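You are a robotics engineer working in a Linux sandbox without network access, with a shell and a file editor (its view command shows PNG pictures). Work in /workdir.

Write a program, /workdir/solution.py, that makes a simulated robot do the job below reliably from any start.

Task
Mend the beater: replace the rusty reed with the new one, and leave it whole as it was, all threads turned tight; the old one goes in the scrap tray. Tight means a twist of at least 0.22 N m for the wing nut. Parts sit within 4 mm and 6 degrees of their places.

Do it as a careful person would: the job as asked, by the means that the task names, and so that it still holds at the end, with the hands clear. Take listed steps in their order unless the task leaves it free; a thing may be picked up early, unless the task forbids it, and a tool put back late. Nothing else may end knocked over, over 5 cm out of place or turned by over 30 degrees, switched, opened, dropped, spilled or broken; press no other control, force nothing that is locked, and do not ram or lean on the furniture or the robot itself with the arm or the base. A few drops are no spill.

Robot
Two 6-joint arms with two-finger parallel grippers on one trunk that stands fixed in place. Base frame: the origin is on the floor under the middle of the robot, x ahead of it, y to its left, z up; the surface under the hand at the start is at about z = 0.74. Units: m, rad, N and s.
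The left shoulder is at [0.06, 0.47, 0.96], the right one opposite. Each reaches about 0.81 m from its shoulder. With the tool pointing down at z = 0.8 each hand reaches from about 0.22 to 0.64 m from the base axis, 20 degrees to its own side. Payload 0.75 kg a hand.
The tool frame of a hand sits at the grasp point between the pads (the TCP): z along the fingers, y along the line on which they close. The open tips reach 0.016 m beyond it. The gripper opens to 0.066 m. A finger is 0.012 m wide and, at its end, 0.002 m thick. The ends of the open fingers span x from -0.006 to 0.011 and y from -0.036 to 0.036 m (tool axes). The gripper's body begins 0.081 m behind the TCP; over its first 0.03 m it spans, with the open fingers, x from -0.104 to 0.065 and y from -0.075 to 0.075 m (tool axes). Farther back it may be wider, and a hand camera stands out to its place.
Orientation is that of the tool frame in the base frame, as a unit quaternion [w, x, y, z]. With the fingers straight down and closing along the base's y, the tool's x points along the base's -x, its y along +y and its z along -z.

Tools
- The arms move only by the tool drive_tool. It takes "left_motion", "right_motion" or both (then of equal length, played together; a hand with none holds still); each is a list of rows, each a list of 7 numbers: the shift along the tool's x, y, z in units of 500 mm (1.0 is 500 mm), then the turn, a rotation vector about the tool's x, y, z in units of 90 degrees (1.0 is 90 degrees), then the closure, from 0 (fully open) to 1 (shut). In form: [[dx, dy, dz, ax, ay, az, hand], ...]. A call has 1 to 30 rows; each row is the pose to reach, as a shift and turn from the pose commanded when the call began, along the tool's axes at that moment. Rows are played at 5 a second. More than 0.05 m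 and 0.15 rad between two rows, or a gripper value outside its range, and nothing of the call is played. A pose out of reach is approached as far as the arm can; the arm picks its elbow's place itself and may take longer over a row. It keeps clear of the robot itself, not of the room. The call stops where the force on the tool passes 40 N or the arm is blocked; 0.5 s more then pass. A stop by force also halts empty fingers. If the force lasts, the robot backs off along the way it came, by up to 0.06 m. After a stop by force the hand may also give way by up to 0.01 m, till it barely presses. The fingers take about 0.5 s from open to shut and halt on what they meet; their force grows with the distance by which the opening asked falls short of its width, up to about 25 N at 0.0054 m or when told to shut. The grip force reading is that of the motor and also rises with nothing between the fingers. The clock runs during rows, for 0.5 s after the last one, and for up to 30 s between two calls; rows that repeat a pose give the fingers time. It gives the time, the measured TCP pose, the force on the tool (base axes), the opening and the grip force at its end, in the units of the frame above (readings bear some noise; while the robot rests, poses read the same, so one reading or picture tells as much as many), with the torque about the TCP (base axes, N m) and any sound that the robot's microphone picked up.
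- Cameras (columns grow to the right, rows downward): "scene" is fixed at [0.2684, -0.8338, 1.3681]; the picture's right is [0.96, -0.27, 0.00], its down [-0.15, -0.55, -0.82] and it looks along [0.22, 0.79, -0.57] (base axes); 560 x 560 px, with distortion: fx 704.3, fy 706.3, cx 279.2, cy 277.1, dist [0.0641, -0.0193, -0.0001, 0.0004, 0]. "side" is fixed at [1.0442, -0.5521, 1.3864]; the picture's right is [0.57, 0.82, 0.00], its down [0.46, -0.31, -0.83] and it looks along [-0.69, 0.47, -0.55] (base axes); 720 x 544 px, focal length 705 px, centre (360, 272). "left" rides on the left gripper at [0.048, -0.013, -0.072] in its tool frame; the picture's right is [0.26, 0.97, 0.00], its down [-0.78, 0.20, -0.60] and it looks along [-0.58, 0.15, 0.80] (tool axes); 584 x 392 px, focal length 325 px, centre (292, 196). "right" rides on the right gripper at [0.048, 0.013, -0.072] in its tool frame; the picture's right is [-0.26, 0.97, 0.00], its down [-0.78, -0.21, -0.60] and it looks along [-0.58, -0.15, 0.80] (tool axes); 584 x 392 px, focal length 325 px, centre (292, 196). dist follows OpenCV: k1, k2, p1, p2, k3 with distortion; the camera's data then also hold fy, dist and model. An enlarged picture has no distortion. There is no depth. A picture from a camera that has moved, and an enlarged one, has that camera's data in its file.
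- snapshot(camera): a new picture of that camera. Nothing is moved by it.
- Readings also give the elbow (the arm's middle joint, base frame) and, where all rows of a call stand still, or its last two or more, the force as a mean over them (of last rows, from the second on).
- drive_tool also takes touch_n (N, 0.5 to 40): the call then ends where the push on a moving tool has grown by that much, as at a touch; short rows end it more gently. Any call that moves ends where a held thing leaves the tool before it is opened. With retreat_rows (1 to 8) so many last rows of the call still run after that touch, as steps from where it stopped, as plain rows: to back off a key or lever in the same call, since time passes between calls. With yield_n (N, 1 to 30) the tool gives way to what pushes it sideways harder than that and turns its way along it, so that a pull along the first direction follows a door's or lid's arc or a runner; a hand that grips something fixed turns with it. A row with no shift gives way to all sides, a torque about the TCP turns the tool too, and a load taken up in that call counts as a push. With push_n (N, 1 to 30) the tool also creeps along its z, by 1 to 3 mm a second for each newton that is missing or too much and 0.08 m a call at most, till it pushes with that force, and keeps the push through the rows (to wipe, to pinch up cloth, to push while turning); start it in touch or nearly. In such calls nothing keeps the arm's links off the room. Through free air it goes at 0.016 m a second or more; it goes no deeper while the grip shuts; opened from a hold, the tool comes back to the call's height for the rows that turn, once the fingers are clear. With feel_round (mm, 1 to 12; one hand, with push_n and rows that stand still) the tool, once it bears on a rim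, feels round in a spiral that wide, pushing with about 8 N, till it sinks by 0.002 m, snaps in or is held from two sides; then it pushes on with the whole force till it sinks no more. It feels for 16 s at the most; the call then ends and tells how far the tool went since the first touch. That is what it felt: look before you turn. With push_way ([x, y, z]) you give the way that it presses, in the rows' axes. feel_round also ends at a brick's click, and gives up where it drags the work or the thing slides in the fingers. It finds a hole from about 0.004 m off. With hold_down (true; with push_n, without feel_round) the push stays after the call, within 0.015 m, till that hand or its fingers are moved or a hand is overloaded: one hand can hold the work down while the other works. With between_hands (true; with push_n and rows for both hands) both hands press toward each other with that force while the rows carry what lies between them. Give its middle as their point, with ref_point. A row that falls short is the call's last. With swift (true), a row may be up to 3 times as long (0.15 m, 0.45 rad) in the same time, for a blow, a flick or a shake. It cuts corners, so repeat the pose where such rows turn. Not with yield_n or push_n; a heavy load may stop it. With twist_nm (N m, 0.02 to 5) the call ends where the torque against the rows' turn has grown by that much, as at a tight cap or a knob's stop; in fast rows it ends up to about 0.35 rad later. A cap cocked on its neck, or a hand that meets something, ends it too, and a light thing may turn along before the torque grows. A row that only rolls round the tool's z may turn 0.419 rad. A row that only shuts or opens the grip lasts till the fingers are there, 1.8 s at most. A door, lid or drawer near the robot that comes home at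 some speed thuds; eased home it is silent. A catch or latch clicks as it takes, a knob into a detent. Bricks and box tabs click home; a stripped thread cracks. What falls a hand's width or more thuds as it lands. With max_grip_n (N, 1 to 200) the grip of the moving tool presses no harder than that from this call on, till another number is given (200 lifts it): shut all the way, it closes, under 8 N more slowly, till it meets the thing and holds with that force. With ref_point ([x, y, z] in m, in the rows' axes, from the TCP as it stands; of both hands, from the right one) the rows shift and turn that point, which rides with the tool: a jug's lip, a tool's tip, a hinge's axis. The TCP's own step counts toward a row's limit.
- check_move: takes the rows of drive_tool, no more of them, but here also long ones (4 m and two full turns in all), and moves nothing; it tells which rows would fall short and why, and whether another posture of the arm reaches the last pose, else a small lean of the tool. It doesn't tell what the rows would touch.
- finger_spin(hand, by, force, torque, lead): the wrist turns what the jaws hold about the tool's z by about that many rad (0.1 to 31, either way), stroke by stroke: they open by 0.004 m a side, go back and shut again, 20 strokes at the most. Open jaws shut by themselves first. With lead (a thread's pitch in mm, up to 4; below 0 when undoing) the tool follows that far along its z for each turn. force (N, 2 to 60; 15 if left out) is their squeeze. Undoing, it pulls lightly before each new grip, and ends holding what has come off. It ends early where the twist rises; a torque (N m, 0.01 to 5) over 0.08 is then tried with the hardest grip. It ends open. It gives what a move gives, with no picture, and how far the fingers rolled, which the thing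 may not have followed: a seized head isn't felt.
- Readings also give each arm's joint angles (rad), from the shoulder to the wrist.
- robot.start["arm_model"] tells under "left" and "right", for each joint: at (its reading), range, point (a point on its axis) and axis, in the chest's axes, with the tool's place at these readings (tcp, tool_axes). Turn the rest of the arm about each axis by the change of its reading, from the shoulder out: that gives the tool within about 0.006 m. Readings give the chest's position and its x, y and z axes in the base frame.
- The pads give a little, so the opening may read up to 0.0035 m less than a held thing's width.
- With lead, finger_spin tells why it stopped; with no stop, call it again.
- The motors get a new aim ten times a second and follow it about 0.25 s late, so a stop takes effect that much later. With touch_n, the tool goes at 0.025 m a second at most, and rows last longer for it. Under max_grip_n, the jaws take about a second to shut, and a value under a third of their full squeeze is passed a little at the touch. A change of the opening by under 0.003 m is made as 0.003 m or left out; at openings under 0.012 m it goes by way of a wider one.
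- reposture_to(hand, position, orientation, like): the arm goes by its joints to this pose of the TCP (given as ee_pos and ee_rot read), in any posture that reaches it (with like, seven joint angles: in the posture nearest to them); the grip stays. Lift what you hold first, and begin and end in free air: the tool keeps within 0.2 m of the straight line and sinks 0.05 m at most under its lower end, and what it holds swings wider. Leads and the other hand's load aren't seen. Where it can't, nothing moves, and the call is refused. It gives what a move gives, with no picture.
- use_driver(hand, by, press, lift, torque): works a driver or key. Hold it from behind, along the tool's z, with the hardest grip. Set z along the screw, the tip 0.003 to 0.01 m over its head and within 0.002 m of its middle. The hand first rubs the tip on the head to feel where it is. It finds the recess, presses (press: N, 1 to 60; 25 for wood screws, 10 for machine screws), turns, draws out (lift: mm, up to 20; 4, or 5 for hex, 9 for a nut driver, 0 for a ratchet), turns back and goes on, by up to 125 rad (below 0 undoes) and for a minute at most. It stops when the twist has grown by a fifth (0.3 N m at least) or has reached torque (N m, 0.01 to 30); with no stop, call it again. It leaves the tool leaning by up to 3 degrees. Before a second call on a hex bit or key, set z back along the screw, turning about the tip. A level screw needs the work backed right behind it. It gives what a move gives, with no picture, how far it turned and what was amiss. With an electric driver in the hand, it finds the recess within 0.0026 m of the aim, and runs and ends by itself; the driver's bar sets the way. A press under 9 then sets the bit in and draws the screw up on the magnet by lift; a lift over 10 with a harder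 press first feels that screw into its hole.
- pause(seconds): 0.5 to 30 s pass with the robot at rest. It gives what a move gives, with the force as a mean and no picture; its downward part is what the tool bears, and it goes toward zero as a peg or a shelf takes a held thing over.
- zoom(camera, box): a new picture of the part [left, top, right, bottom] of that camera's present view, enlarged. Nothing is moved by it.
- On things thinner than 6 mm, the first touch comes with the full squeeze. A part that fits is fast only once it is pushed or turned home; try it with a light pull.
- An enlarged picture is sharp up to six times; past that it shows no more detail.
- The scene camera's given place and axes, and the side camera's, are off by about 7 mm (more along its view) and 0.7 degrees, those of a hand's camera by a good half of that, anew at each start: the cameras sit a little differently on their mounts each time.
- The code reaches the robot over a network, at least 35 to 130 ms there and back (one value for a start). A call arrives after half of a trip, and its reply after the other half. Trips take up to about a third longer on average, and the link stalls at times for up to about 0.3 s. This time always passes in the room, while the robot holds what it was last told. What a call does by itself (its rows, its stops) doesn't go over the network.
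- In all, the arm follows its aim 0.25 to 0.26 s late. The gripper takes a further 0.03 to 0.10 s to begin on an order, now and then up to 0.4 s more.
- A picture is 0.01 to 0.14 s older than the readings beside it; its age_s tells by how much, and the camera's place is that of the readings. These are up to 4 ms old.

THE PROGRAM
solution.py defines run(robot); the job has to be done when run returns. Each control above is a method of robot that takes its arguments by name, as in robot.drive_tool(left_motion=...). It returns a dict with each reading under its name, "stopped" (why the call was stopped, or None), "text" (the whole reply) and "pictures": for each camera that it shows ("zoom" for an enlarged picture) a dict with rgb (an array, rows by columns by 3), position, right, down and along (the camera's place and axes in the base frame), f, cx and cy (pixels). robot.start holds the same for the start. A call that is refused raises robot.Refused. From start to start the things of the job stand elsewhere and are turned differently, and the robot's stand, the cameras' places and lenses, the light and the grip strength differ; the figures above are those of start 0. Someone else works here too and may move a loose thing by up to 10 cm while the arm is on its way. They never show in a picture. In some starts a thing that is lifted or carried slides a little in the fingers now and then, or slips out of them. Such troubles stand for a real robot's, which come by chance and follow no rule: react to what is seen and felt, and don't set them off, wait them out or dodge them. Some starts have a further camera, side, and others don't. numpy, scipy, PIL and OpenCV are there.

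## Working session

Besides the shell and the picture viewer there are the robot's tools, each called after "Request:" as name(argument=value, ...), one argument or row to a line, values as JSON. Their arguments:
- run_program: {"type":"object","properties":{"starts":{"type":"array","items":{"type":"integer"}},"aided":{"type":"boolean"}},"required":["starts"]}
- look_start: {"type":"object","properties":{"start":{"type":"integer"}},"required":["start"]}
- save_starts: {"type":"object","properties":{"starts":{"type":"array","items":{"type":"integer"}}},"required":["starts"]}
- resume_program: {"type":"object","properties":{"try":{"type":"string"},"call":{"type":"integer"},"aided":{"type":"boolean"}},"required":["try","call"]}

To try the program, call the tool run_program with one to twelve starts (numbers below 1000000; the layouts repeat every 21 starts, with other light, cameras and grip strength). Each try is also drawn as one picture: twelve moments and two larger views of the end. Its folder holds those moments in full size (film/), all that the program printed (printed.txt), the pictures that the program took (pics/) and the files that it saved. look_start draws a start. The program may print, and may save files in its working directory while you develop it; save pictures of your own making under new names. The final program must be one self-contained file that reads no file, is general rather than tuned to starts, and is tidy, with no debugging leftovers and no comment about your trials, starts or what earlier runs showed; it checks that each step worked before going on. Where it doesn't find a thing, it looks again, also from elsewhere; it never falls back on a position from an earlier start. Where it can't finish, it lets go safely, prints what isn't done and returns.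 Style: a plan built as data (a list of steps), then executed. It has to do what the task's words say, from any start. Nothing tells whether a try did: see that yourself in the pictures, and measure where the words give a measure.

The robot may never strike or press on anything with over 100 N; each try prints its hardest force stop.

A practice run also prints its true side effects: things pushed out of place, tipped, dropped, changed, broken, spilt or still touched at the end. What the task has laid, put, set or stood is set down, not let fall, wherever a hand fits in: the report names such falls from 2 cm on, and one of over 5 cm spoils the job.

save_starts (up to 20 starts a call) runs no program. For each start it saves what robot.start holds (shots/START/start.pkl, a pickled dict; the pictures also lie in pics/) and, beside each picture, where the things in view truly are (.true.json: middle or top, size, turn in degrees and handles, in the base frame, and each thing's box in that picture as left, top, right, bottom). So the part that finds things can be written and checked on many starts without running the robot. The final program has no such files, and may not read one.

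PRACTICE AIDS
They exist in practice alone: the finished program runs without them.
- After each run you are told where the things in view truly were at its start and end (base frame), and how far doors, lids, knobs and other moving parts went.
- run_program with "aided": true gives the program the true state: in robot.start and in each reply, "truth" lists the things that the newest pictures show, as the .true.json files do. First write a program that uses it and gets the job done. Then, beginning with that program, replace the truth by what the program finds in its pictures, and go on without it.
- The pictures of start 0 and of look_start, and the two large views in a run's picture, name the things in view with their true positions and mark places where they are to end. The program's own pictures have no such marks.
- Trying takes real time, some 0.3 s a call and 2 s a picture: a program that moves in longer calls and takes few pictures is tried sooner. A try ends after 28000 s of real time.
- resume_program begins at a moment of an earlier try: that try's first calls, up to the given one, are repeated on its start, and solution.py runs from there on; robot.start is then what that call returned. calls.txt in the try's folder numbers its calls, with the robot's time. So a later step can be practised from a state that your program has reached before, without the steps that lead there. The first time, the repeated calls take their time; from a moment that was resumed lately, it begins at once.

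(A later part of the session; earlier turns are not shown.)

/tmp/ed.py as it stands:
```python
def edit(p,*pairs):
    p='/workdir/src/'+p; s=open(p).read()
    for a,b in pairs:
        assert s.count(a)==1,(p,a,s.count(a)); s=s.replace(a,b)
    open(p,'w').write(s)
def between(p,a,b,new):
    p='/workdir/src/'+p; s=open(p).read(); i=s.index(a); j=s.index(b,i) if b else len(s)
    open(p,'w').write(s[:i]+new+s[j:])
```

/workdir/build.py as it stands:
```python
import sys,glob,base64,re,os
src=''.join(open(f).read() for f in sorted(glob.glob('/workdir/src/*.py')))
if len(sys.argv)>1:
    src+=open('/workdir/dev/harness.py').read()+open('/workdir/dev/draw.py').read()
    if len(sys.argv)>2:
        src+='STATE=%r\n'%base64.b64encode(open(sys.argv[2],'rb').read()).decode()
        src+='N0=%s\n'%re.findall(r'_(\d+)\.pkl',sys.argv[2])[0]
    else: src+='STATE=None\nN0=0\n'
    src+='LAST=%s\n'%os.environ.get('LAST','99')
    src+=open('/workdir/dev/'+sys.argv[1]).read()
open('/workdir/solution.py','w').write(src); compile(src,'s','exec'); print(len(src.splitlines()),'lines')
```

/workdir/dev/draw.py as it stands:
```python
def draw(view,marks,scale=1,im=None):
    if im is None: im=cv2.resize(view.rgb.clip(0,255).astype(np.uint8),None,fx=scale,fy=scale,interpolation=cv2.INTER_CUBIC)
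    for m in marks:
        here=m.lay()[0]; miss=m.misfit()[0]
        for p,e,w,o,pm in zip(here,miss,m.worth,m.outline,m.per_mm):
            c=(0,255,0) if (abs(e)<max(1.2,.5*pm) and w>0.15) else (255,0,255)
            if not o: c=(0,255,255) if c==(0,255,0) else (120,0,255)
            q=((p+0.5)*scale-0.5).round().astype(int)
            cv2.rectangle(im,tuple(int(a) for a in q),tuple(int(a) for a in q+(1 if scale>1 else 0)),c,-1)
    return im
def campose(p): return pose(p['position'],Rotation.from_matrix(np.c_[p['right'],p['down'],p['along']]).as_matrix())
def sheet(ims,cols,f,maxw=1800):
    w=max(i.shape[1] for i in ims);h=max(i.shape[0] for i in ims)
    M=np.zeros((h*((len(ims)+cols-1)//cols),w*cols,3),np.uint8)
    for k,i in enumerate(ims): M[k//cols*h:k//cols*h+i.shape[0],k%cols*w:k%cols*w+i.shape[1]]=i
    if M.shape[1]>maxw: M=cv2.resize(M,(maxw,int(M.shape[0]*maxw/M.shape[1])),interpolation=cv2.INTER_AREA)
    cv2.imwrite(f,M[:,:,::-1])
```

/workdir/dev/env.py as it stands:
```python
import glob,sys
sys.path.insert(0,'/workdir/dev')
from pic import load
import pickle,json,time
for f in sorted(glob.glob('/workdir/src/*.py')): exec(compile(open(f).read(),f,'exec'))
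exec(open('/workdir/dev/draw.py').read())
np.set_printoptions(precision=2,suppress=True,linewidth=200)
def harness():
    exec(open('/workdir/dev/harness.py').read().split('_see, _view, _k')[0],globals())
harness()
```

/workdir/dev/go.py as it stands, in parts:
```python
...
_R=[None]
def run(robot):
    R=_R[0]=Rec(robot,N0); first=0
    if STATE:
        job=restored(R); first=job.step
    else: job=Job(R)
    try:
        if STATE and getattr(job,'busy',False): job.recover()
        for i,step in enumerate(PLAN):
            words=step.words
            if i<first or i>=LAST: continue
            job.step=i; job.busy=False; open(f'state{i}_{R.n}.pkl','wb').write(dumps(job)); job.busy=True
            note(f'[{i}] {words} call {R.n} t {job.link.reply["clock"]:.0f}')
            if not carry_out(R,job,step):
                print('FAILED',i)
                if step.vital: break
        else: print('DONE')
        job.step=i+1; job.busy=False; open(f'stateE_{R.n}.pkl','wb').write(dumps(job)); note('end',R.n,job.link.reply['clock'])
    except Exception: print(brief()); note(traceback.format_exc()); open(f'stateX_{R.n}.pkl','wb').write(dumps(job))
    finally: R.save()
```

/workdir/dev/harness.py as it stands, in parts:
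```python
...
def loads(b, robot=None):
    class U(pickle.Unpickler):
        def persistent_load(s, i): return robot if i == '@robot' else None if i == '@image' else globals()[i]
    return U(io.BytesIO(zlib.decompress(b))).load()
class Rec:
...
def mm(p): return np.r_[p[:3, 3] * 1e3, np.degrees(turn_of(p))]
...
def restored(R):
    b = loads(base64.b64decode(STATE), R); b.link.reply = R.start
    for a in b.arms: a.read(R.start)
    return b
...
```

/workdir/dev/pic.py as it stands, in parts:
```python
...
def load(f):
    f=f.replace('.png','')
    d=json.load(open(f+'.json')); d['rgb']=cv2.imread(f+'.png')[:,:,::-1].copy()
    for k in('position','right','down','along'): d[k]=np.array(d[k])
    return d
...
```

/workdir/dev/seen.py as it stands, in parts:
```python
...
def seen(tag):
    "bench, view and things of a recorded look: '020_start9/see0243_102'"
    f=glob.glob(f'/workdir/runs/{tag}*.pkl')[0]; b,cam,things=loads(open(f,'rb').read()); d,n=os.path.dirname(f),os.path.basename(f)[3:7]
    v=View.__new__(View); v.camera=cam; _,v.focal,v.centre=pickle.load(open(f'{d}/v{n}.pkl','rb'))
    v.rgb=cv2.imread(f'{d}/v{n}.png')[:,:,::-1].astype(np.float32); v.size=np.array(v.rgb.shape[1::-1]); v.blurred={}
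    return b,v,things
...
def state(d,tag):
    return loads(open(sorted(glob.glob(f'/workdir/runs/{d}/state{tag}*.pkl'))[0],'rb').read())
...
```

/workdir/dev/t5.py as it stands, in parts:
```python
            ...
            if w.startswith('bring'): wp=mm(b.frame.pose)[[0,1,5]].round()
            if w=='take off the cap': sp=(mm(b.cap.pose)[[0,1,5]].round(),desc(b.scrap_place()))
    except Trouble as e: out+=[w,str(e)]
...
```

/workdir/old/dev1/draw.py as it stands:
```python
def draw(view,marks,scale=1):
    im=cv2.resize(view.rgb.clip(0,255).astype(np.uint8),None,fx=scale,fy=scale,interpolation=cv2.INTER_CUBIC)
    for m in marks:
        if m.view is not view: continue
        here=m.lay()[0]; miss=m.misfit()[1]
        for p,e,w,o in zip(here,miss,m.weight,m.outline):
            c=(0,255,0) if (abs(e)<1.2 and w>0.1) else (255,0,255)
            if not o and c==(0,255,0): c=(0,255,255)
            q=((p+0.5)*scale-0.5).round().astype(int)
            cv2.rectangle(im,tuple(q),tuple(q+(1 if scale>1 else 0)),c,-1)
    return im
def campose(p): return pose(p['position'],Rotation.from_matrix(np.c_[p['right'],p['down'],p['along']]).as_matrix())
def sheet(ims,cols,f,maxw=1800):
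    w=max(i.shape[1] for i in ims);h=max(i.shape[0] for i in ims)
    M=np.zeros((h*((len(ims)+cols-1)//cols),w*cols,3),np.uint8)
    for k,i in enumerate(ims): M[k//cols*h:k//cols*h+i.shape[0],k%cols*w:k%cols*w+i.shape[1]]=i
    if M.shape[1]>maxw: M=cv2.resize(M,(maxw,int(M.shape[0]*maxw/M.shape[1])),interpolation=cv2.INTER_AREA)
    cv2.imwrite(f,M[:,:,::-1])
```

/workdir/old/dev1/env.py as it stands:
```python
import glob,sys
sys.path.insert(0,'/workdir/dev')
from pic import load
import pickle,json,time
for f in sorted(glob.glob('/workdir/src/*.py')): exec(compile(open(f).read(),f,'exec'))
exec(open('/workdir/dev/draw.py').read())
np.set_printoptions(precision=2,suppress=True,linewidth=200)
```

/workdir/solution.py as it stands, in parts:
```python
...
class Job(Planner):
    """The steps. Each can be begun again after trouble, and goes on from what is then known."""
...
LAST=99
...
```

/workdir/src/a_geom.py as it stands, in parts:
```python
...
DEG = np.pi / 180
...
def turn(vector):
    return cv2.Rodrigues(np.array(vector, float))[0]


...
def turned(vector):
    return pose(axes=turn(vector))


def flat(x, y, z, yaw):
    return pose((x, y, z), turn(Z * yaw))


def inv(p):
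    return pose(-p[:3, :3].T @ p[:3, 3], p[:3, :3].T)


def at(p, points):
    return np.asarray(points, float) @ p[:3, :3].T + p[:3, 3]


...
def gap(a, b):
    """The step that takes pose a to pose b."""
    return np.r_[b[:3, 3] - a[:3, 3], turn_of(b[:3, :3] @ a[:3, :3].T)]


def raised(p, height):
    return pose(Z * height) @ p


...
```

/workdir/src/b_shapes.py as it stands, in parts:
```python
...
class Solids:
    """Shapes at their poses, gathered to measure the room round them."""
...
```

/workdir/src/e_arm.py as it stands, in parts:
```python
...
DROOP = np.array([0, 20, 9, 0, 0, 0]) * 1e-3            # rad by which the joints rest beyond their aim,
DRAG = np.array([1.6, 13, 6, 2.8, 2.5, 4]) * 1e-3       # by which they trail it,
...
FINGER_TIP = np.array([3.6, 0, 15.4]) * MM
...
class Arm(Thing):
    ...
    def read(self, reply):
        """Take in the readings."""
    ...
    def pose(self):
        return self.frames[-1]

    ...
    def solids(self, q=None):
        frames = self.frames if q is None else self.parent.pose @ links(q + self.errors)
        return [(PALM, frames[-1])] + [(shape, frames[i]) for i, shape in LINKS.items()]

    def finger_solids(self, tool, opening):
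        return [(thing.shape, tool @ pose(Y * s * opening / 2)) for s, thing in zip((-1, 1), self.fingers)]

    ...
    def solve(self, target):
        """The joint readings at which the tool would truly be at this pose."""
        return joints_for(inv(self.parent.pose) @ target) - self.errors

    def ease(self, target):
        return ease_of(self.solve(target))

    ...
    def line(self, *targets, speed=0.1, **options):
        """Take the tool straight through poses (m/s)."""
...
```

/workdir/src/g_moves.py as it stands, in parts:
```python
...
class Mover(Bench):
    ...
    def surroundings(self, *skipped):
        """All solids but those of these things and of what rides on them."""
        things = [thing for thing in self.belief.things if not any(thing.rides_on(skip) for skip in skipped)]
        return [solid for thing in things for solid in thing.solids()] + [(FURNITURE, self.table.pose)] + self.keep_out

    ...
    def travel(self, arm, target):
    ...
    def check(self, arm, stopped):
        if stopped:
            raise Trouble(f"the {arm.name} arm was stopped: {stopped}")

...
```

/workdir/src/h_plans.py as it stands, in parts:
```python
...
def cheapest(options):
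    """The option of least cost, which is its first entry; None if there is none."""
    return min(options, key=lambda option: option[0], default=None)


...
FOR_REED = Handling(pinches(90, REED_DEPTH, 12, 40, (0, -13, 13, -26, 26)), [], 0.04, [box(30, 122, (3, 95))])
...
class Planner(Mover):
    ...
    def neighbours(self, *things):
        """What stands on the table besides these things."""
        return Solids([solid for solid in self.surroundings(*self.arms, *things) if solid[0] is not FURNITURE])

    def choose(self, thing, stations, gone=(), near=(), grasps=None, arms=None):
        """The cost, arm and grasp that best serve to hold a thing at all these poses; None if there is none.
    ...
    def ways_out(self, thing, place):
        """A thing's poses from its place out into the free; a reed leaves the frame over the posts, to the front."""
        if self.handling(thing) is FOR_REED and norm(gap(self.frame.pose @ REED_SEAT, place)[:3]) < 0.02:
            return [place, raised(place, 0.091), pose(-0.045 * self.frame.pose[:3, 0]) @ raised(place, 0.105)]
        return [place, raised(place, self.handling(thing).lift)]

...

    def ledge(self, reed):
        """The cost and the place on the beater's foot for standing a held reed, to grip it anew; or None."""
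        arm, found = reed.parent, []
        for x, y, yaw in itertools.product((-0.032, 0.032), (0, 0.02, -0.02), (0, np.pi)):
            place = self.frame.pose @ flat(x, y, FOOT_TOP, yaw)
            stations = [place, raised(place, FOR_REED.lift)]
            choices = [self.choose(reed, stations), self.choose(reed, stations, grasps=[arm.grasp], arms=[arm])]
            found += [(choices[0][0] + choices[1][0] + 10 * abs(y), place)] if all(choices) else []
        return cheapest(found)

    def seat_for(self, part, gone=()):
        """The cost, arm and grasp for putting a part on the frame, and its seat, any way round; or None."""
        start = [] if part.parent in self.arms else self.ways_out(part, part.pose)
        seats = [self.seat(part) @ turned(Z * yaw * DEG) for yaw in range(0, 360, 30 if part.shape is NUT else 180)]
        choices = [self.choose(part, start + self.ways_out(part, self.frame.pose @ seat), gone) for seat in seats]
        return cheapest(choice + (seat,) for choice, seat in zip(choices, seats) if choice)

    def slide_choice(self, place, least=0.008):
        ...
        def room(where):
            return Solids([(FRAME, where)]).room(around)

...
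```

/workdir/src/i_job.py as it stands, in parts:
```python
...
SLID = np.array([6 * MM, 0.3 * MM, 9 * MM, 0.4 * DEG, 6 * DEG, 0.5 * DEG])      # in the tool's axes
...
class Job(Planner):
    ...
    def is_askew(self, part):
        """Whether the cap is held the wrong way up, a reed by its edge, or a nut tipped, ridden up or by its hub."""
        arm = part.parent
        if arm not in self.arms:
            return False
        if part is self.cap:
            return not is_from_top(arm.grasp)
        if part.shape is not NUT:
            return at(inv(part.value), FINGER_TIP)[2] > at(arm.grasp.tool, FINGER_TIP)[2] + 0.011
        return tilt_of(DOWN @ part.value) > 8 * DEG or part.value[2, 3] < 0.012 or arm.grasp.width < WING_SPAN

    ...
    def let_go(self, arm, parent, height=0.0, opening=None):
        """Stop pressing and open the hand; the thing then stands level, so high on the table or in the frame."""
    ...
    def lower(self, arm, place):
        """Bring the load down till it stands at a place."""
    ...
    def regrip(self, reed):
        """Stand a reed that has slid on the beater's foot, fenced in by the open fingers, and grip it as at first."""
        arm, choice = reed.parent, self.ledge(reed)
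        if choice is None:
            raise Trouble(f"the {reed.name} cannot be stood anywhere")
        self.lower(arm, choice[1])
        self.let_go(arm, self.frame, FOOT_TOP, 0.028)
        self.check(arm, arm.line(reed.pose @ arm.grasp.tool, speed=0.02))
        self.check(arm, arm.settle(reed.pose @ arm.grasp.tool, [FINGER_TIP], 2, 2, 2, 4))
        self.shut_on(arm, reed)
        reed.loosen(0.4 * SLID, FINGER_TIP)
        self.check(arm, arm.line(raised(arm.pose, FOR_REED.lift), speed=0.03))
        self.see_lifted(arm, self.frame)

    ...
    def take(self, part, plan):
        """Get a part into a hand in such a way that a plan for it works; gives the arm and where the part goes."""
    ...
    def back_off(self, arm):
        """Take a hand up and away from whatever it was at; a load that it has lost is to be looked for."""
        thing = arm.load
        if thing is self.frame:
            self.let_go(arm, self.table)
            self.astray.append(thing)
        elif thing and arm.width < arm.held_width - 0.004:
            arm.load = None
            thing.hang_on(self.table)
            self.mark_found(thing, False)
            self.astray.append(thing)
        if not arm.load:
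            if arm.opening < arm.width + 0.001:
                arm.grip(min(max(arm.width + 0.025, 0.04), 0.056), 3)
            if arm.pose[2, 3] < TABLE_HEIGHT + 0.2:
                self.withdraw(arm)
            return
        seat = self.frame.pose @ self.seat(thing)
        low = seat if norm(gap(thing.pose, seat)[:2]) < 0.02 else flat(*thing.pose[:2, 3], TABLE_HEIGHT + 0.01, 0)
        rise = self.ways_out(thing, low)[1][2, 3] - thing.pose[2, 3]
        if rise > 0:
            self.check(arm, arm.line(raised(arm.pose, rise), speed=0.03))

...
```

```bash
cd /workdir; export OMP_NUM_THREADS=1 OPENBLAS_NUM_THREADS=1; sed -i 's/desc(b.scrap_place())/desc(b.scrap_place(b.old_reed))/' dev/t5.py; cat dev/mock.py | head -40; cat > dev/t10.py <<'E'
# slid reeds: is there a ledge, a way to it, and a way on after the regrip?
exec(open('/workdir/dev/seen.py').read())
rng=np.random.default_rng(1)
def kin(b):
    b.link.call=lambda tool,**k:{'stopped':None}
    b.view=lambda c,points=None:b.lenses[c]; b.see=lambda *a,**k:True; b.see_again=lambda *a,**k:True
    for a in b.arms:
        def drive(aims,openings=None,a=a,**o):
            op=np.broadcast_to(a.opening if openings is None else openings,len(aims))
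            a.aim=aims[-1]; a.opening=float(op[-1]); a.joints=a.aim+DROOP-DRAG*a.way; a.cached=None
            a.width=0.007 if a.opening<.01 else a.opening
            for s,t in zip((-1,1),a.fingers): t.value=pose(Y*s*a.width/2)
        a.drive=drive
for d in sys.argv[1:]:
  for step,name in ((9,'new_reed'),(7,'old_reed')):
    if not glob.glob(f'/workdir/runs/{d}/state{step}_*'): continue
    out=[]
    for k,ang in enumerate((-30,-12,12,30)):
        b=state(d,f'{step}_'); kin(b); r=getattr(b,name); plan=b.seat_for if step==9 else b.scrap_place
        try:
            arm,seat=b.take(r,plan)
            if step==9 and k%2: b.travel(arm,b.ways_out(r,b.frame.pose@seat)[-1]@inv(r.value))
            tip=at(arm.pose,FINGER_TIP); n=r.pose[:3,0]
            p=pose(tip-Z*0.018)@pose((0,0,0),turn(n*ang*DEG))@pose(-tip)@r.pose
            r.value=inv(arm.pose)@p; had=bool(plan(r)); ask=b.is_askew(r)
            b.back_off(arm)
            b.take(r,plan); out.append(f'ok{"" if had else "*"}{"" if ask else "?"}')
        except Trouble as e: out.append(str(e))
    print(d,name,out,flush=True)
E
(python dev/t10.py 031_start31{3,4,5,6,7,8} > /tmp/o1.txt 2>&1 &); timeout 560 python dev/t10.py 031_start32{0,1,2,3} 030_start30{1,3} ; cat /tmp/o1.txt
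```

```text
# kinematic stand-in for the robot, for checking the planning offline
exec(open('/workdir/dev/env.py').read())
T=pickle.load(open('/workdir/dev/layouts.pkl','rb'))
class R: pass
def setup(i,cls):
    r=R(); r.start=pickle.load(open(f'/workdir/shots/{i}/start.pkl','rb')); b=cls(r)
    tr=lambda n:[t for t in T[i] if t['name']==n][0]
    for th,n,o in((b.frame,'loom beater',90),(b.block,'new reed',90),(b.tray,'scrap tray',0)):
        t=tr(n); th.place(flat(*t['centre'][:2],0,np.radians(t['yaw']+o)),doubts(1,0,0,1)); b.mark_found(th,True)
    x,y=b.frame.pose[:2,3]; c=b.mat.cells
    b.mat.bare[:]=(c[...,0]>max(x-.256+.015,.18))&(c[...,1]>y-.3+.015)&(c[...,0]<x+.11)&(c[...,1]<y+.41)
    b.keep_out=[(NEIGHBOURS,pose(b.frame.pose[:3,3]))]
    return b
def desc(c):
    if c is None: return 'NONE'
    g=c[2].tool; return f'{c[0]:.2f} {c[1].name[0]} lean{np.degrees(np.arcsin(-g[2,0]*-1)):.0f} off{at(g,FINGER_TIP)[1]*1e3:.0f}'
031_start320 new_reed ['ok', 'ok', 'ok', 'ok']
031_start320 old_reed ['ok', 'ok', 'ok', 'ok']
031_start321 new_reed ['ok*', 'ok', 'ok', 'ok']
031_start321 old_reed ['ok', 'ok', 'ok', 'ok']
031_start322 new_reed ['the new reed cannot be stood anywhere', 'ok*', 'ok', 'ok*']
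031_start322 old_reed ['ok', 'ok', 'ok', 'ok']
031_start323 new_reed ['ok*', 'ok', 'ok*', 'the new reed cannot be stood anywhere']
031_start323 old_reed ['ok', 'ok', 'ok', 'ok']
030_start301 new_reed ['the new reed cannot be stood anywhere', 'ok*', 'ok', 'the new reed cannot be stood anywhere']
030_start301 old_reed ['ok', 'ok', 'ok', 'ok']
030_start303 new_reed ['ok*', 'ok', 'ok', 'ok']
030_start303 old_reed ['the rusty reed cannot be stood anywhere', 'the rusty reed cannot be stood anywhere', 'ok', 'the rusty reed cannot be stood anywhere']
031_start313 new_reed ['ok', 'ok', 'ok', 'ok*']
031_start313 old_reed ['ok', 'ok', 'ok', 'ok']
031_start314 new_reed ['ok*', 'ok', 'ok', 'ok']
031_start314 old_reed ['ok', 'ok', 'ok', 'ok']
031_start315 new_reed ['ok*', 'ok', 'ok', 'ok']
031_start315 old_reed ['the rusty reed cannot be stood anywhere', 'ok', 'ok', 'the rusty reed cannot be stood anywhere']
031_start316 new_reed ['ok*', 'ok', 'ok', 'ok']
031_start316 old_reed ['ok', 'ok', 'ok', 'ok']
031_start317 new_reed ['ok*', 'ok', 'ok', 'ok']
031_start317 old_reed ['the rusty reed cannot be stood anywhere', 'ok', 'ok', 'the rusty reed cannot be stood anywhere']
031_start318 new_reed ['ok*', 'ok', 'ok*', 'the new reed cannot be stood anywhere']
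```

```bash
cd /workdir; export OMP_NUM_THREADS=1 OPENBLAS_NUM_THREADS=1; cat > /tmp/e2.py <<'E'
exec(open('/tmp/ed.py').read())
between('h_plans.py','    def ledge(self, reed):','    def seat_for(','''    def ledge(self, reed):
        """The cost and place for standing a held reed on the beater's foot, and its pose as it first touches; or None.

        Where the hand cannot hold it level, it touches with one corner."""
        arm, found = reed.parent, []
        tipped = gap(inv(reed.value), arm.grasp.tool)[3]
        corner = pose(-np.sign(tipped) * 0.114 * Y)
        for x, y, yaw in itertools.product((-0.032, 0.032), (0, 0.02, -0.02), (0, np.pi)):
            place = self.frame.pose @ flat(x, y, FOOT_TOP, yaw)
            again = self.choose(reed, [place, raised(place, FOR_REED.lift)], grasps=[arm.grasp], arms=[arm])
            for share in (0, 0.35, 0.7, 1) if again else ():
                first = place @ corner @ turned(X * share * tipped) @ inv(corner)
                choice = self.choose(reed, [first, raised(first, 0.03)])
                found += [(choice[0] + again[0] + 10 * abs(y) + share, place, first)] if choice else []
        return cheapest(found)

''')
edit('i_job.py',
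('''        self.lower(arm, choice[1])
        self.let_go(arm, self.frame, FOOT_TOP, 0.028)
''','''        _, place, first = choice
        self.lower(arm, first)
        pinch = at(inv(reed.value), FINGER_TIP)
        level = pose(at(place, pinch) - at(first, pinch) - 0.003 * Z) @ first @ inv(reed.value)
        self.check(arm, arm.line(level, speed=0.02, free=False))
        reed.place(inv(arm.pose) @ place, 0.4 * SLID)
        self.let_go(arm, self.frame, FOOT_TOP, 0.028)
'''))
E
python /tmp/e2.py; awk 'length>120' src/*.py; cat > /tmp/a3.py <<'E'
exec(open('/workdir/dev/t10.py').read().split('for d in sys')[0])
for d in ('030_start303','031_start315','031_start317'):
    b=state(d,'7_'); kin(b); r=b.old_reed
    arm,_=b.take(r,b.scrap_place)
    print(d,arm.name,mm(b.frame.pose),mm(arm.grasp.tool))
    for x in (-.032,.032):
        place=b.frame.pose@flat(x,0,FOOT_TOP,0)
        t=place@arm.grasp.tool
        print(x,arm.solve(t),arm.ease(t),Solids(arm.solids(arm.solve(t))).room(Solids(b.surroundings(*b.arms,r))),Solids(arm.finger_solids(t,.04)).room(b.neighbours(r)))
E
python /tmp/a3.py
(python dev/t10.py 031_start31{3,5,7,8} > /tmp/o1.txt 2>&1 &); timeout 560 python dev/t10.py 031_start32{2,3} 030_start30{1,3} ; sleep 20; cat /tmp/o1.txt
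```

```text
030_start303 left [ 353.8  -124.16  738.46   -0.     -0.     19.88] [ -0.    15.97  71.57 114.04 114.04 -24.24]
-0.032 [-1.15  0.93  0.94 -0.05  0.88  0.1 ] 0.23737086812516306 0.009507190956305034 0.023461142116411926
0.032 [-1.03  0.97  0.86 -0.11  0.92  0.23] 0.19595406583118125 0.009507190956304756 0.023461142116411815
031_start315 left [345.61 -62.29 739.     0.    -0.    19.64] [  0.    12.68  70.85 120.95 120.95 -12.71]
-0.032 [-1.14  0.83  1.07  0.01  1.02  0.14] 0.3434305587412462 0.02391492964344824 0.025346560857598566
0.032 [-1.02  0.87  0.99 -0.02  1.07  0.26] 0.29893772324563617 0.02391492964344827 0.025346560857598566
031_start317 left [344.2  -95.58 738.27   0.     0.    20.6 ] [ -0.     2.97  71.57 114.04 114.04 -24.24]
-0.032 [-1.15  0.86  1.09 -0.03  0.78  0.06] 0.3146779414903236 0.020534258874789352 0.023625083432558314
0.032 [-1.04  0.89  1.02 -0.09  0.81  0.21] 0.28219027160267585 0.020534258874789393 0.023625083432558425
031_start322 new_reed ['ok', 'ok*', 'ok', 'ok*']
031_start322 old_reed ['ok', 'ok', 'ok', 'ok']
031_start323 new_reed ['ok*', 'ok', 'ok*', 'ok']
031_start323 old_reed ['ok', 'ok', 'ok', 'ok']
030_start301 new_reed ['ok', 'ok*', 'ok', 'ok*']
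030_start301 old_reed ['ok', 'ok', 'ok', 'ok']
030_start303 new_reed ['ok*', 'ok', 'ok', 'ok']
030_start303 old_reed ['the left arm cannot go straight there', 'ok', 'ok', 'ok*']
031_start313 new_reed ['ok', 'ok', 'ok', 'ok*']
031_start313 old_reed ['ok', 'ok', 'ok', 'ok']
031_start315 new_reed ['ok*', 'ok', 'ok', 'ok']
031_start315 old_reed ['ok', 'ok', 'ok', 'ok']
031_start317 new_reed ['ok*', 'ok', 'ok', 'ok']
031_start317 old_reed ['ok', 'ok', 'ok', 'ok*']
031_start318 new_reed ['ok*', 'ok', 'ok*', 'ok']
031_start318 old_reed ['ok', 'ok', 'ok', 'ok']
```

```bash
cd /workdir; export OMP_NUM_THREADS=1 OPENBLAS_NUM_THREADS=1; cat > /tmp/a3.py <<'E'
exec(open('/workdir/dev/t10.py').read().split('for d in sys')[0])
b=state('030_start303','7_'); kin(b); r=b.old_reed; plan=b.scrap_place
arm,seat=b.take(r,plan); ang=-30
tip=at(arm.pose,FINGER_TIP); n=r.pose[:3,0]
p=pose(tip-Z*0.018)@pose((0,0,0),turn(n*ang*DEG))@pose(-tip)@r.pose
r.value=inv(arm.pose)@p
b.back_off(arm)
c=b.ledge(r); print(c[0],mm(c[1]),mm(c[2]),arm.solve(c[2]@inv(r.value)),arm.solve(c[1]@arm.grasp.tool))
b.take(r,plan)
E
python /tmp/a3.py 2>&1 | tail -20
```

```text
1.1936112558452245 [ 323.71 -135.04  754.76   -0.     -0.     19.88] [ 321.14 -127.91  795.63  -20.8    -3.64   19.65] [-1.15  0.91  0.77 -0.03  1.22  0.08] [-1.15  0.93  0.94 -0.05  0.88  0.1 ]
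Traceback (most recent call last):
  File "/tmp/a3.py", line 9, in <module>
    b.take(r,plan)
    ~~~~~~^^^^^^^^
  File "/workdir/src/i_job.py", line 270, in take
    self.regrip(part)
    ~~~~~~~~~~~^^^^^^
  File "/workdir/src/i_job.py", line 212, in regrip
    self.check(arm, arm.line(level, speed=0.02, free=False))
                    ~~~~~~~~^^^^^^^^^^^^^^^^^^^^^^^^^^^^^^^
  File "/workdir/src/e_arm.py", line 202, in line
    raise Trouble(f"the {self.name} arm cannot go straight there")
Trouble: the left arm cannot go straight there
```

```bash
cd /workdir; export OMP_NUM_THREADS=1 OPENBLAS_NUM_THREADS=1; cat > /tmp/e3.py <<'E'
exec(open('/tmp/ed.py').read())
between('h_plans.py','    def ledge(self, reed):','    def seat_for(','''    def ledge(self, reed):
        """The cost and a place for standing a held reed on the beater's foot, and how it is led there; or None.

        Where the hand cannot hold it level, it touches with one corner, and turns in the fingers as they go on."""
        arm, found = reed.parent, []
        tipped, pinch = gap(inv(reed.value), arm.grasp.tool)[3], at(inv(reed.value), FINGER_TIP)
        corner = pose(-np.sign(tipped) * 0.114 * Y)
        for x, y, yaw in itertools.product((-0.032, 0.032), (0, 0.02, -0.02), (0, np.pi)):
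            place = self.frame.pose @ flat(x, y, FOOT_TOP, yaw)
            again = self.choose(reed, [place, raised(place, FOR_REED.lift)], grasps=[arm.grasp], arms=[arm])
            for share in (0, 0.35, 0.7, 1) if again else ():
                first = place @ corner @ turned(X * share * tipped) @ inv(corner)
                last = pose(at(place, pinch) - at(first, pinch)) @ first
                choice = self.choose(reed, [raised(first, 0.03), first, last])
                found += [(choice[0] + again[0] + 10 * abs(y) + share, place, first, last)] if choice else []
        return cheapest(found)

''')
edit('i_job.py',
('''        _, place, first = choice
        self.lower(arm, first)
        pinch = at(inv(reed.value), FINGER_TIP)
        level = pose(at(place, pinch) - at(first, pinch) - 0.003 * Z) @ first @ inv(reed.value)
        self.check(arm, arm.line(level, speed=0.02, free=False))
''','''        _, place, first, last = choice
        self.lower(arm, first)
        self.check(arm, arm.line(raised(last, -0.003) @ inv(reed.value), speed=0.02, free=False))
'''),
('''        if rise > 0:
''','''        if rise > 0 and arm.ease(raised(arm.pose, rise)) > -0.1:
'''))
E
python /tmp/e3.py; awk 'length>120' src/*.py; (python dev/t10.py 031_start31{3,5,7,8} > /tmp/o1.txt 2>&1 &); timeout 560 python dev/t10.py 031_start32{2,3} 030_start30{1,3} ; sleep 20; cat /tmp/o1.txt; python dev/t5.py 0 8; ls runs/031_start319 | grep -E 'see01(7|8|9)[0-9].*pkl'
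```

```text
031_start322 new_reed ['ok', 'ok*', 'ok', 'ok*']
031_start322 old_reed ['ok', 'ok', 'ok', 'ok']
031_start323 new_reed ['ok*', 'ok', 'ok*', 'ok']
031_start323 old_reed ['ok', 'ok', 'ok', 'ok']
030_start301 new_reed ['ok', 'ok*', 'ok', 'ok*']
030_start301 old_reed ['ok', 'ok', 'ok', 'ok']
030_start303 new_reed ['ok*', 'ok', 'ok', 'ok']
030_start303 old_reed ['ok', 'ok', 'ok', 'ok*']
031_start313 new_reed ['ok', 'ok', 'ok', 'ok*']
031_start313 old_reed ['ok', 'ok', 'ok', 'ok']
031_start315 new_reed ['ok*', 'ok', 'ok', 'ok']
031_start315 old_reed ['ok', 'ok', 'ok', 'ok']
031_start317 new_reed ['ok*', 'ok', 'ok', 'ok']
031_start317 old_reed ['ok', 'ok', 'ok', 'ok*']
031_start318 new_reed ['ok*', 'ok', 'ok*', 'ok']
031_start318 old_reed ['ok', 'ok', 'ok', 'ok']
0 [745, 748] ['0.0', '0.0', '0.0', '2.0'] pics 164 [353. -91. -10.] (array([ 458., -108.,  -15.]), '0.35 l lean-24 off0') 24s
8 [748, 751] ['0.1', '0.2', '2.0', '2.0'] pics 167 [383.  26.  -0.] (array([488.,  84.,  -0.]), '0.01 l lean-6 off0') 45s
see0176_078.pkl
see0176_079.pkl
see0183_080.pkl
see0183_081.pkl
see0190_082.pkl
see0190_083.pkl
see0196_084.pkl
see0196_085.pkl
```

```bash
cd /workdir; export OMP_NUM_THREADS=1 OPENBLAS_NUM_THREADS=1; cat > /tmp/mk2.py <<'E'
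import base64
S={}
for key,f,n,step in (('a','031_start318/stateR_271.pkl',271,9),('b','031_start323/stateR_253.pkl',253,9),('c','031_start319/see0176_078.pkl',176,5)):
    S[key]=(base64.b64encode(open('/workdir/runs/'+f,'rb').read()).decode(),n,step)
g=open('/workdir/dev/go.py').read()
g=g.replace('''    R=_R[0]=Rec(robot,N0); first=0
    if STATE:
        job=restored(R); first=job.step
    else: job=Job(R)
''','''    def unpack(s,R=None):
        j=loads(base64.b64decode(s),R); return j[0] if isinstance(j,tuple) else j
    STATE,N0,first=min(STATES.values(),key=lambda s:abs(unpack(s[0]).link.reply['clock']-robot.start['clock']))
    R=_R[0]=Rec(robot,N0); job=unpack(STATE,R); job.link.reply=R.start; LAST=first+1
    for a in job.arms: a.read(R.start)
    job.turns_left={nut:0 for nut in job.nuts.values()}; job.busy=True
''')
open('/workdir/dev/go2.py','w').write('STATES=%r\n'%S+g)
E
python /tmp/mk2.py; python build.py go2.py; cat > /tmp/a4.py <<'E'
exec(open('/workdir/dev/t10.py').read().split('for d in sys')[0])
for d,t in (('031_start318','R_271'),('031_start323','R_253')):
    b=state(d,t); kin(b); r=b.new_reed; print(b.link.reply['clock'],b.is_askew(r),b.astray)
    b.back_off(r.parent); c=b.ledge(r); print(c[0],*[mm(inv(b.frame.pose)@p) for p in c[1:]])
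    print(b.take(r,b.seat_for)[0].name)
print(loads(open('/workdir/runs/031_start319/see0176_078.pkl','rb').read())[0].link.reply['clock'])
E
python /tmp/a4.py; sed -n '176p' runs/031_start319/calls.txt;  sed -n '271p' runs/031_start318/calls.txt; sed -n '253p' runs/031_start323/calls.txt
```

```text
2397 lines
772.1 False []
0.15753144356500606 [-32.    0.   16.3   0.    0.    0. ] [-32.    0.   16.3   0.    0.    0. ] [-32.    0.   16.3   0.    0.    0. ]
right
712.3 True []
0.7284200111722419 [-32.  -20.   16.3   0.    0.    0. ] [-32.   -21.67  35.76   9.83  -0.     0.  ] [-32.    -7.86  14.36   9.83  -0.     0.  ]
right
502.0
176 502.1 s snapshot
271 781.6 s snapshot
253 718.5 s snapshot
```

```bash
cd /workdir; sed -i 's/at(arm.grasp.tool, FINGER_TIP)\[2\] + 0.011/at(arm.grasp.tool, FINGER_TIP)[2] + 0.009/' src/i_job.py; python /tmp/a4.py | grep -E 'True|False'; python build.py go2.py
```

```text
772.1 True []
712.3 True []
2397 lines
```

Request:
resume_program(
  try="031_start318",
  call=271,
)

```text
start 318: the program ran to its end; ended at 916 s after 65 calls; force stops 0; side effects: rd beater was pushed out of place; picture: runs/032_start318/film.png
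truly, at the start (base frame, m): new reed middle [0.408, -0.177, 0.795], turned -18.0 degrees; reed cap middle [0.46, 0.045, 0.863], turned -90.0 degrees; wing nut middle [0.46, 0.174, 0.885], turned -90.0 degrees; wing nut middle [0.46, -0.084, 0.885], turned -90.0 degrees; rusty reed middle [0.46, 0.045, 0.815], turned -90.0 degrees; scrap top [0.472, 0.305, 0.744], turned -81.0 degrees; reed block middle [0.408, -0.177, 0.754], turned -108.0 degrees; loom beater middle [0.46, 0.045, 0.813], turned -90.0 degrees; scrap tray middle [0.472, 0.305, 0.752], turned -81.0 degrees; wick pin middle [0.541, 0.491, 0.811], turned -90.0 degrees; star knob middle [0.44, 0.48, 0.75], turned -90.0 degrees
truly, at the end (base frame, m): new reed middle [0.365, 0.039, 0.815], turned -93.0 degrees; reed cap middle [0.469, 0.073, 0.752], turned -91.0 degrees; wing nut middle [0.262, 0.162, 0.75], turned -46.0 degrees; wing nut middle [0.258, -0.069, 0.75], turned -2.0 degrees; rusty reed middle [0.478, 0.292, 0.75], turned 9.0 degrees; scrap top [0.472, 0.305, 0.744], turned -81.0 degrees; loom beater middle [0.365, 0.038, 0.813], turned -93.0 degrees; reed block middle [0.408, -0.178, 0.754], turned -108.0 degrees; scrap tray middle [0.472, 0.305, 0.752], turned -81.0 degrees; beater leaflet middle [0.765, -0.002, 0.873], turned -92.0 degrees
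DONE
```

Request:
resume_program(
  try="031_start323",
  call=253,
)

```text
start 323: the program ran to its end; ended at 787 s after 43 calls; force stops 0; side effects: rd beater was pushed out of place; picture: runs/033_start323/film.png
truly, at the start (base frame, m): new reed middle [0.432, -0.177, 0.795], turned -3.0 degrees; reed cap middle [0.46, 0.045, 0.863], turned -90.0 degrees; wing nut middle [0.46, 0.174, 0.885], turned -90.0 degrees; wing nut middle [0.46, -0.084, 0.885], turned -90.0 degrees; rusty reed middle [0.46, 0.045, 0.815], turned -90.0 degrees; scrap top [0.443, 0.319, 0.744], turned -70.0 degrees; reed block middle [0.432, -0.177, 0.754], turned -93.0 degrees; loom beater middle [0.46, 0.045, 0.813], turned -90.0 degrees; scrap tray middle [0.443, 0.319, 0.752], turned -70.0 degrees; wick pin middle [0.541, 0.491, 0.811], turned -90.0 degrees
truly, at the end (base frame, m): new reed middle [0.358, 0.031, 0.815], turned -90.0 degrees; reed cap middle [0.468, 0.089, 0.752], turned -75.0 degrees; wing nut middle [0.26, 0.158, 0.75], turned -46.0 degrees; wing nut middle [0.258, -0.18, 0.75], turned 44.0 degrees; rusty reed middle [0.442, 0.333, 0.75], turned 20.0 degrees; scrap top [0.443, 0.319, 0.744], turned -70.0 degrees; loom beater middle [0.357, 0.03, 0.813], turned -90.0 degrees; reed block middle [0.432, -0.177, 0.754], turned -93.0 degrees; scrap tray middle [0.443, 0.319, 0.752], turned -70.0 degrees; beater leaflet middle [0.737, 0.051, 0.873], turned -82.0 degrees
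DONE
```

```bash
cd /workdir; cat runs/032_start318/trace.txt; cat runs/033_start323/trace.txt; python - <<'E'
import pickle,numpy as np
for d in ('032_start318','033_start323'):
  L=pickle.load(open(f'/workdir/runs/{d}/log.pkl','rb'))
  for i,t,k,r in L[:18]:
    if t=='drive_tool': print(i,len(k.get('right_motion',[])),r['right_ee_pos'],r['right_force'],r['right_width'],r['clock'],r.get('heard'))
E
```

```text
[9] set the new reed in the frame call 272 t 783
274 see_load True w0.0097 [   7.7    -5.5    81.35  125.26 -126.01  -11.61]
281 shut_on right new reed w0.007
283 see_load True w0.007 [  21.31   -2.34   70.43  117.47 -117.05  -19.75]
286 see_load True w0.007 [  20.29   -2.76   68.68  117.59 -118.08  -19.67]
287 see_load True w0.007 [  20.38   -2.73   68.81  117.57 -118.13  -19.7 ]
290 see_load True w0.007 [  20.18   -2.95   68.35  117.46 -118.44  -20.15]
291 see_load True w0.007 [  18.54   -2.98   69.48  117.61 -119.05  -19.72]
295 see_load True w0.007 [  18.39   -3.09   68.64  117.69 -119.03  -20.11]
296 see_load True w0.007 [  17.96   -3.04   68.44  117.65 -119.39  -20.02]
298 see_load True w0.007 [  17.93   -3.07   68.28  117.75 -119.25  -20.18]
299 see_load True w0.007 [  18.57   -2.79   68.23  117.62 -118.73  -20.48]
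299 align [ 0.78 -0.62 -1.58 -0.51 -0.6   1.23]
307 see_load True w0.007 [  18.41   -2.54   68.52  117.67 -118.64  -19.99]
308 see_load True w0.007 [  18.45   -2.78   68.47  117.71 -118.8   -20.16]
310 see_load True w0.007 [  18.55   -2.47   68.42  117.68 -118.48  -20.05]
311 see_load True w0.007 [  18.43   -2.64   68.36  117.79 -118.54  -20.22]
316 see_load True w0.007 [  18.85   -2.45   68.03  117.85 -118.39  -20.12]
317 see_load True w0.007 [  18.8    -2.44   68.15  117.9  -118.22  -20.19]
321 see_load True w0.0065 [  17.98   -2.67   64.61  118.11 -118.71  -19.97]
322 see_load True w0.0065 [  18.04   -2.97   64.74  118.25 -118.69  -20.17]
327 see_load True w0.0065 [  18.14   -2.75   64.66  118.19 -118.62  -20.02]
328 see_load True w0.0065 [  18.15   -2.99   64.74  118.3  -118.6   -20.19]
328 align [-0.79 -1.15  0.58 -0.73 -1.15  0.93]
330 see_load True w0.0065 [  18.27   -2.9    64.75  118.19 -118.55  -20.22]
331 see_load True w0.0065 [  18.24   -2.86   64.65  118.25 -118.53  -20.38]
end 336 912.3
[9] set the new reed in the frame call 255 t 722
257 see_load True w0.0112 [   8.75   -0.92   86.87 -122.09  121.87  -10.23]
263 shut_on right new reed w0.007
265 see_load True w0.007 [  21.31   -0.76   66.63  117.66 -117.44  -19.43]
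268 see_load True w0.007 [  21.17   -0.8    65.86  118.   -117.96  -18.8 ]
269 see_load True w0.007 [  21.21   -0.81   65.94  117.98 -118.01  -18.88]
272 see_load True w0.007 [  20.98   -0.88   66.3   117.95 -118.14  -18.82]
273 see_load True w0.007 [  20.77   -0.78   66.32  117.89 -118.16  -18.78]
277 see_load True w0.007 [  20.88   -0.71   66.4   117.98 -118.08  -18.71]
278 see_load True w0.007 [  20.52   -0.75   66.53  117.9  -118.14  -18.72]
278 align [-0.11 -0.11 -0.48 -0.15 -0.11  0.04]
281 see_load True w0.007 [  20.52   -0.56   66.5   117.8  -118.08  -18.6 ]
282 see_load True w0.007 [  20.27   -0.75   66.49  117.87 -118.16  -18.75]
284 see_load True w0.007 [  20.34   -0.67   66.41  117.84 -118.08  -18.75]
285 see_load True w0.007 [  20.35   -0.62   66.39  117.88 -118.01  -18.72]
287 see_load True w0.007 [  20.3    -0.58   66.37  117.85 -118.04  -18.64]
288 see_load True w0.007 [  20.29   -0.55   66.37  117.85 -118.06  -18.64]
288 align [-0.48  0.06 -0.16 -0.68  0.06 -0.09]
290 see_load True w0.007 [  20.44   -0.58   66.19  117.76 -118.1   -18.74]
291 see_load True w0.007 [  20.43   -0.58   66.19  117.76 -118.13  -18.77]
end 296 786.3
272 0 [0.319, 0.0332, 0.939] [-1.4, -2.3, -0.6] 0.0097 783.1 None
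273 5 [0.3349, 0.0347, 0.8648] [-9.2, -15.4, -2.3] 0.0097 784.8 None
275 4 [0.3355, 0.0368, 0.8434] [1.4, 2.4, 2.3] 0.0097 787.3 None
276 5 [0.3358, 0.0364, 0.8374] [4.5, 7.5, 10.2] 0.0097 788.9 None
277 3 [0.336, 0.0365, 0.8373] [-4.6, -5.7, 7.1] 0.0097 790.1 None
278 4 [0.3357, 0.0367, 0.8373] [2.9, 4.6, 0.2] 0.0276 791.8 None
279 10 [0.3328, 0.0351, 0.8214] [7.3, 12.4, -3.2] 0.0276 794.4 None
280 2 [0.3321, 0.0359, 0.824] [7.5, 12.5, -2.9] 0.0276 795.4 None
281 4 [0.3318, 0.035, 0.8243] [-0.3, 0.6, 1.1] 0.007 797.0 None
282 8 [0.3328, 0.0343, 0.861] [0.5, 0.0, -7.4] 0.007 799.3 None
284 5 [0.3197, 0.0336, 0.9406] [0.3, 0.8, -6.5] 0.007 803.9 None
285 0 [0.3197, 0.0338, 0.943] [1.6, 2.9, -4.6] 0.007 808.1 None
288 8 [0.3661, 0.0337, 0.932] [-9.2, -12.5, -4.3] 0.007 816.0 None
289 3 [0.3652, 0.0334, 0.9234] [2.9, 3.6, 2.2] 0.007 817.2 None
254 0 [0.3567, 0.0303, 0.92] [1.2, 2.0, 1.6] 0.0112 719.9 None
255 5 [0.3556, 0.0296, 0.9383] [0.3, 1.3, -6.2] 0.0112 721.5 None
256 13 [0.3278, 0.0156, 0.8935] [1.3, 1.8, 1.9] 0.0112 724.8 None
258 5 [0.3268, 0.0187, 0.8659] [0.9, 1.6, 2.7] 0.0112 727.4 None
259 4 [0.3257, 0.0174, 0.8575] [7.2, 13.6, -2.2] 0.0112 728.7 None
260 8 [0.3285, 0.0317, 0.8408] [-6.2, -14.6, 2.8] 0.0113 730.9 None
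261 4 [0.3281, 0.0321, 0.8408] [-3.0, -3.7, -1.3] 0.0283 732.5 None
262 14 [0.3243, 0.0096, 0.8243] [6.4, 9.9, -2.6] 0.0283 735.8 None
263 4 [0.3243, 0.0094, 0.8245] [4.7, 9.9, 0.5] 0.007 737.4 None
264 8 [0.3242, 0.0081, 0.861] [0.1, 1.5, -7.0] 0.007 739.6 None
266 5 [0.3126, 0.0292, 0.9381] [0.5, 0.7, -5.5] 0.007 742.7 None
267 0 [0.3128, 0.0295, 0.9394] [1.2, 1.4, -5.8] 0.007 745.0 None
270 8 [0.3589, 0.0287, 0.9294] [-9.3, -11.6, -3.1] 0.007 751.9 None
271 3 [0.358, 0.0285, 0.9201] [-2.0, -3.2, 0.5] 0.007 753.1 None
```

View /workdir/runs/033_start323/film.png

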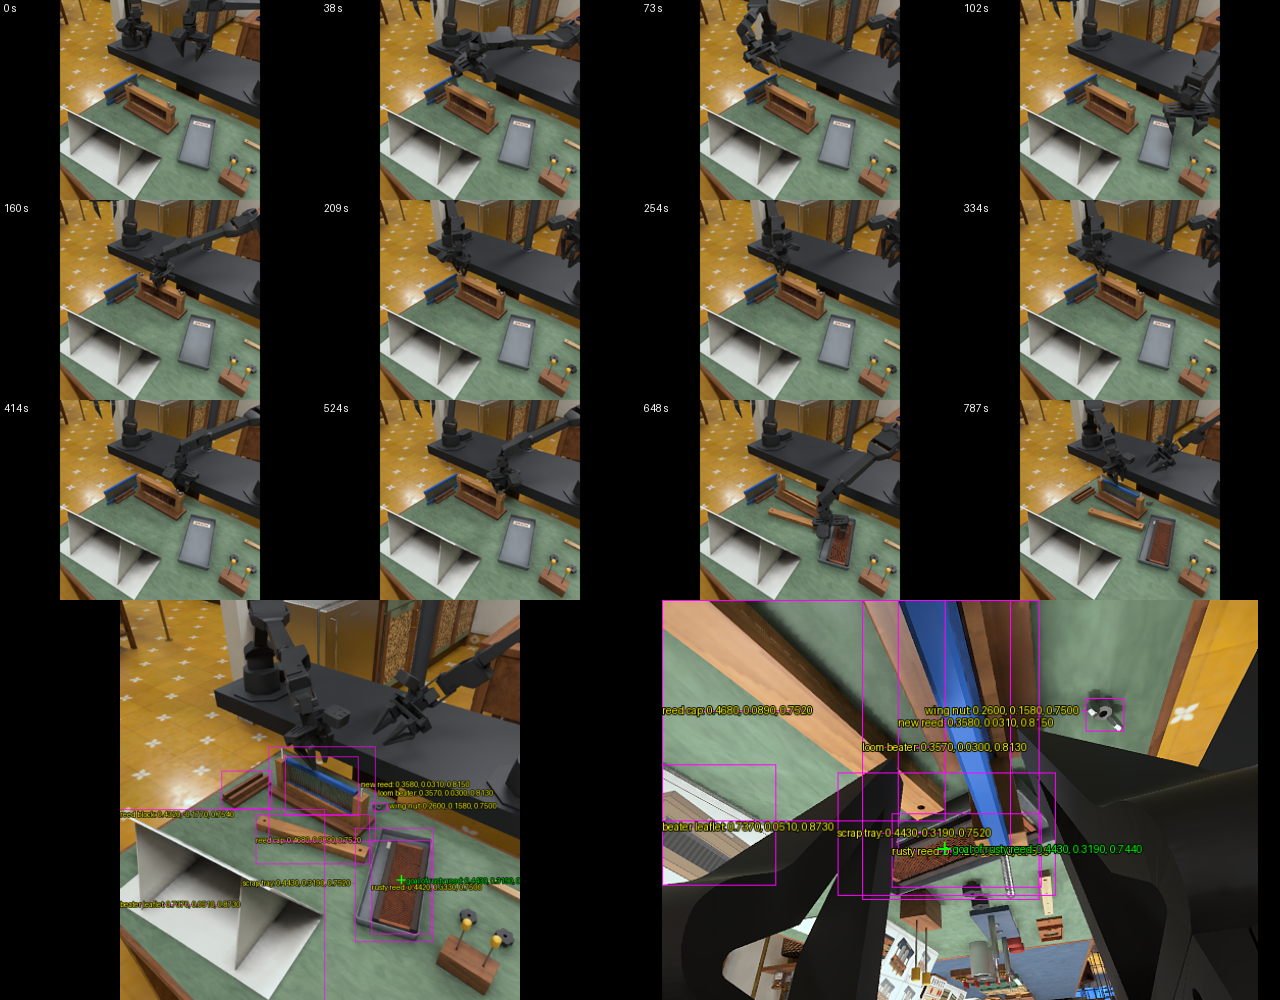

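```bash
cd /workdir; sed -n '/^\[10\]/,/^\[11\]/p' runs/031_start302/trace.txt | cut -c1-170; for d in runs/031_start3*; do awk -v d=$d 'BEGIN{s=""} /^\[/{if(step==11||step==12) s=s" | n="n" "p3" "p2" "p1" "z; step=substr($1,2)+0; n=0} /stroke/{n++; p3=p2; p2=p1; p1=$5; z=$3} END{print d, s}' $d/trace.txt; done; grep -h STOP runs/031_start3*/trace.txt | grep -v stroke | cut -d' ' -f2- | sed 's/[0-9.]\+/N/g' | sort | uniq -c
```

```text
[10] put the cap back call 316 t 797
329 shut_on left cap w0.0335
331 see_load True w0.0335 [   4.34   -0.15   19.91 -117.16 -116.68   20.1 ]
332 STOP drive_tool stopped in row 5 (left hand): the held thing left the tool; the commanded pose is now the  
332 TROUBLE ('the left arm was stopped: stopped in row 5 (left hand): the held thing left the tool; the commanded pose is now the measured one',) carry_out>fit_cap>fit>tr
348 shut_on left cap w0.0335
350 see_load True w0.0335 [   4.05    0.2    17.04  127.12 -127.41    0.02]
353 see_load True w0.0335 [   3.84    0.17   16.9   127.1  -127.39   -0.12]
354 see_load True w0.0335 [   3.42    0.13   16.83 -127.09  127.43    0.14]
357 see_load True w0.0335 [   3.3     0.07   16.65 -127.03  127.48    0.12]
358 see_load True w0.0335 [   3.28    0.09   16.72 -127.05  127.45    0.16]
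362 see_load True w0.0335 [   3.31    0.08   16.89 -127.11  127.31    0.24]
363 see_load True w0.0335 [   3.31    0.07   16.8  -127.06  127.33    0.3 ]
363 align [-0.13  0.26  0.97 -0.09  0.26  0.67]
368 see_load True w0.0335 [   3.41    0.08   16.93  126.88 -127.29   -0.68]
369 see_load True w0.0335 [   3.18    0.11   16.93  126.9  -127.31   -0.63]
[11] screw the right nut on tight call 374 t 912
runs/031_start302  | n=22 T0.36 T0.37 T-0.01 z134.70 | n=20 T0.36 T0.41 T0.08 z134.70
runs/031_start313  | n=22 T0.34 T0.41 T0.09 z134.78 | n=20 T0.36 T0.42 T0.06 z134.70
runs/031_start314  | n=21 T0.25 T0.36 T0.05 z134.70 | n=21 T0.29 T0.38 T0.00 z134.72
runs/031_start315  | n=23 T0.31 T0.38 T0.06 z134.83 | n=20 T0.35 T0.40 T0.10 z134.81
runs/031_start316  | n=22 T0.29 T0.39 T0.10 z134.70 | n=22 T0.35 T0.34 T0.01 z134.73
runs/031_start317  | n=20 T0.39 T0.47 T0.10 z134.70 | n=22 T0.39 T0.42 T0.08 z134.70
runs/031_start318 
runs/031_start319 
runs/031_start320  | n=20 T0.28 T0.37 T0.09 z134.70 | n=22 T0.35 T0.36 T0.06 z134.70
runs/031_start321  | n=21 T0.34 T0.38 T0.03 z134.70 | n=21 T0.28 T0.37 T0.05 z134.70
runs/031_start322  | n=21 T0.38 T0.40 T0.07 z134.70 | n=21 T0.33 T0.40 T0.05 z134.80
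runs/031_start323  | n=21 T0.41 T0.41 T0.06 z134.84 | n=20 T0.39 T0.39 T0.04 z134.70
      1 STOP drive_tool stopped in row N (left hand): the held thing left the tool; the commanded pose is now the  
      7 STOP drive_tool stopped in row N (left hand): the torque grew by the amount asked; the commanded pose is  
      3 STOP drive_tool stopped in row N (left hand): the torque grew by the amount asked; the commanded pose is n 
      7 STOP drive_tool stopped in row N (right hand): the torque grew by the amount asked; the commanded pose is 
      3 STOP drive_tool stopped in row N (right hand): the torque grew by the amount asked; the commanded pose is  
```

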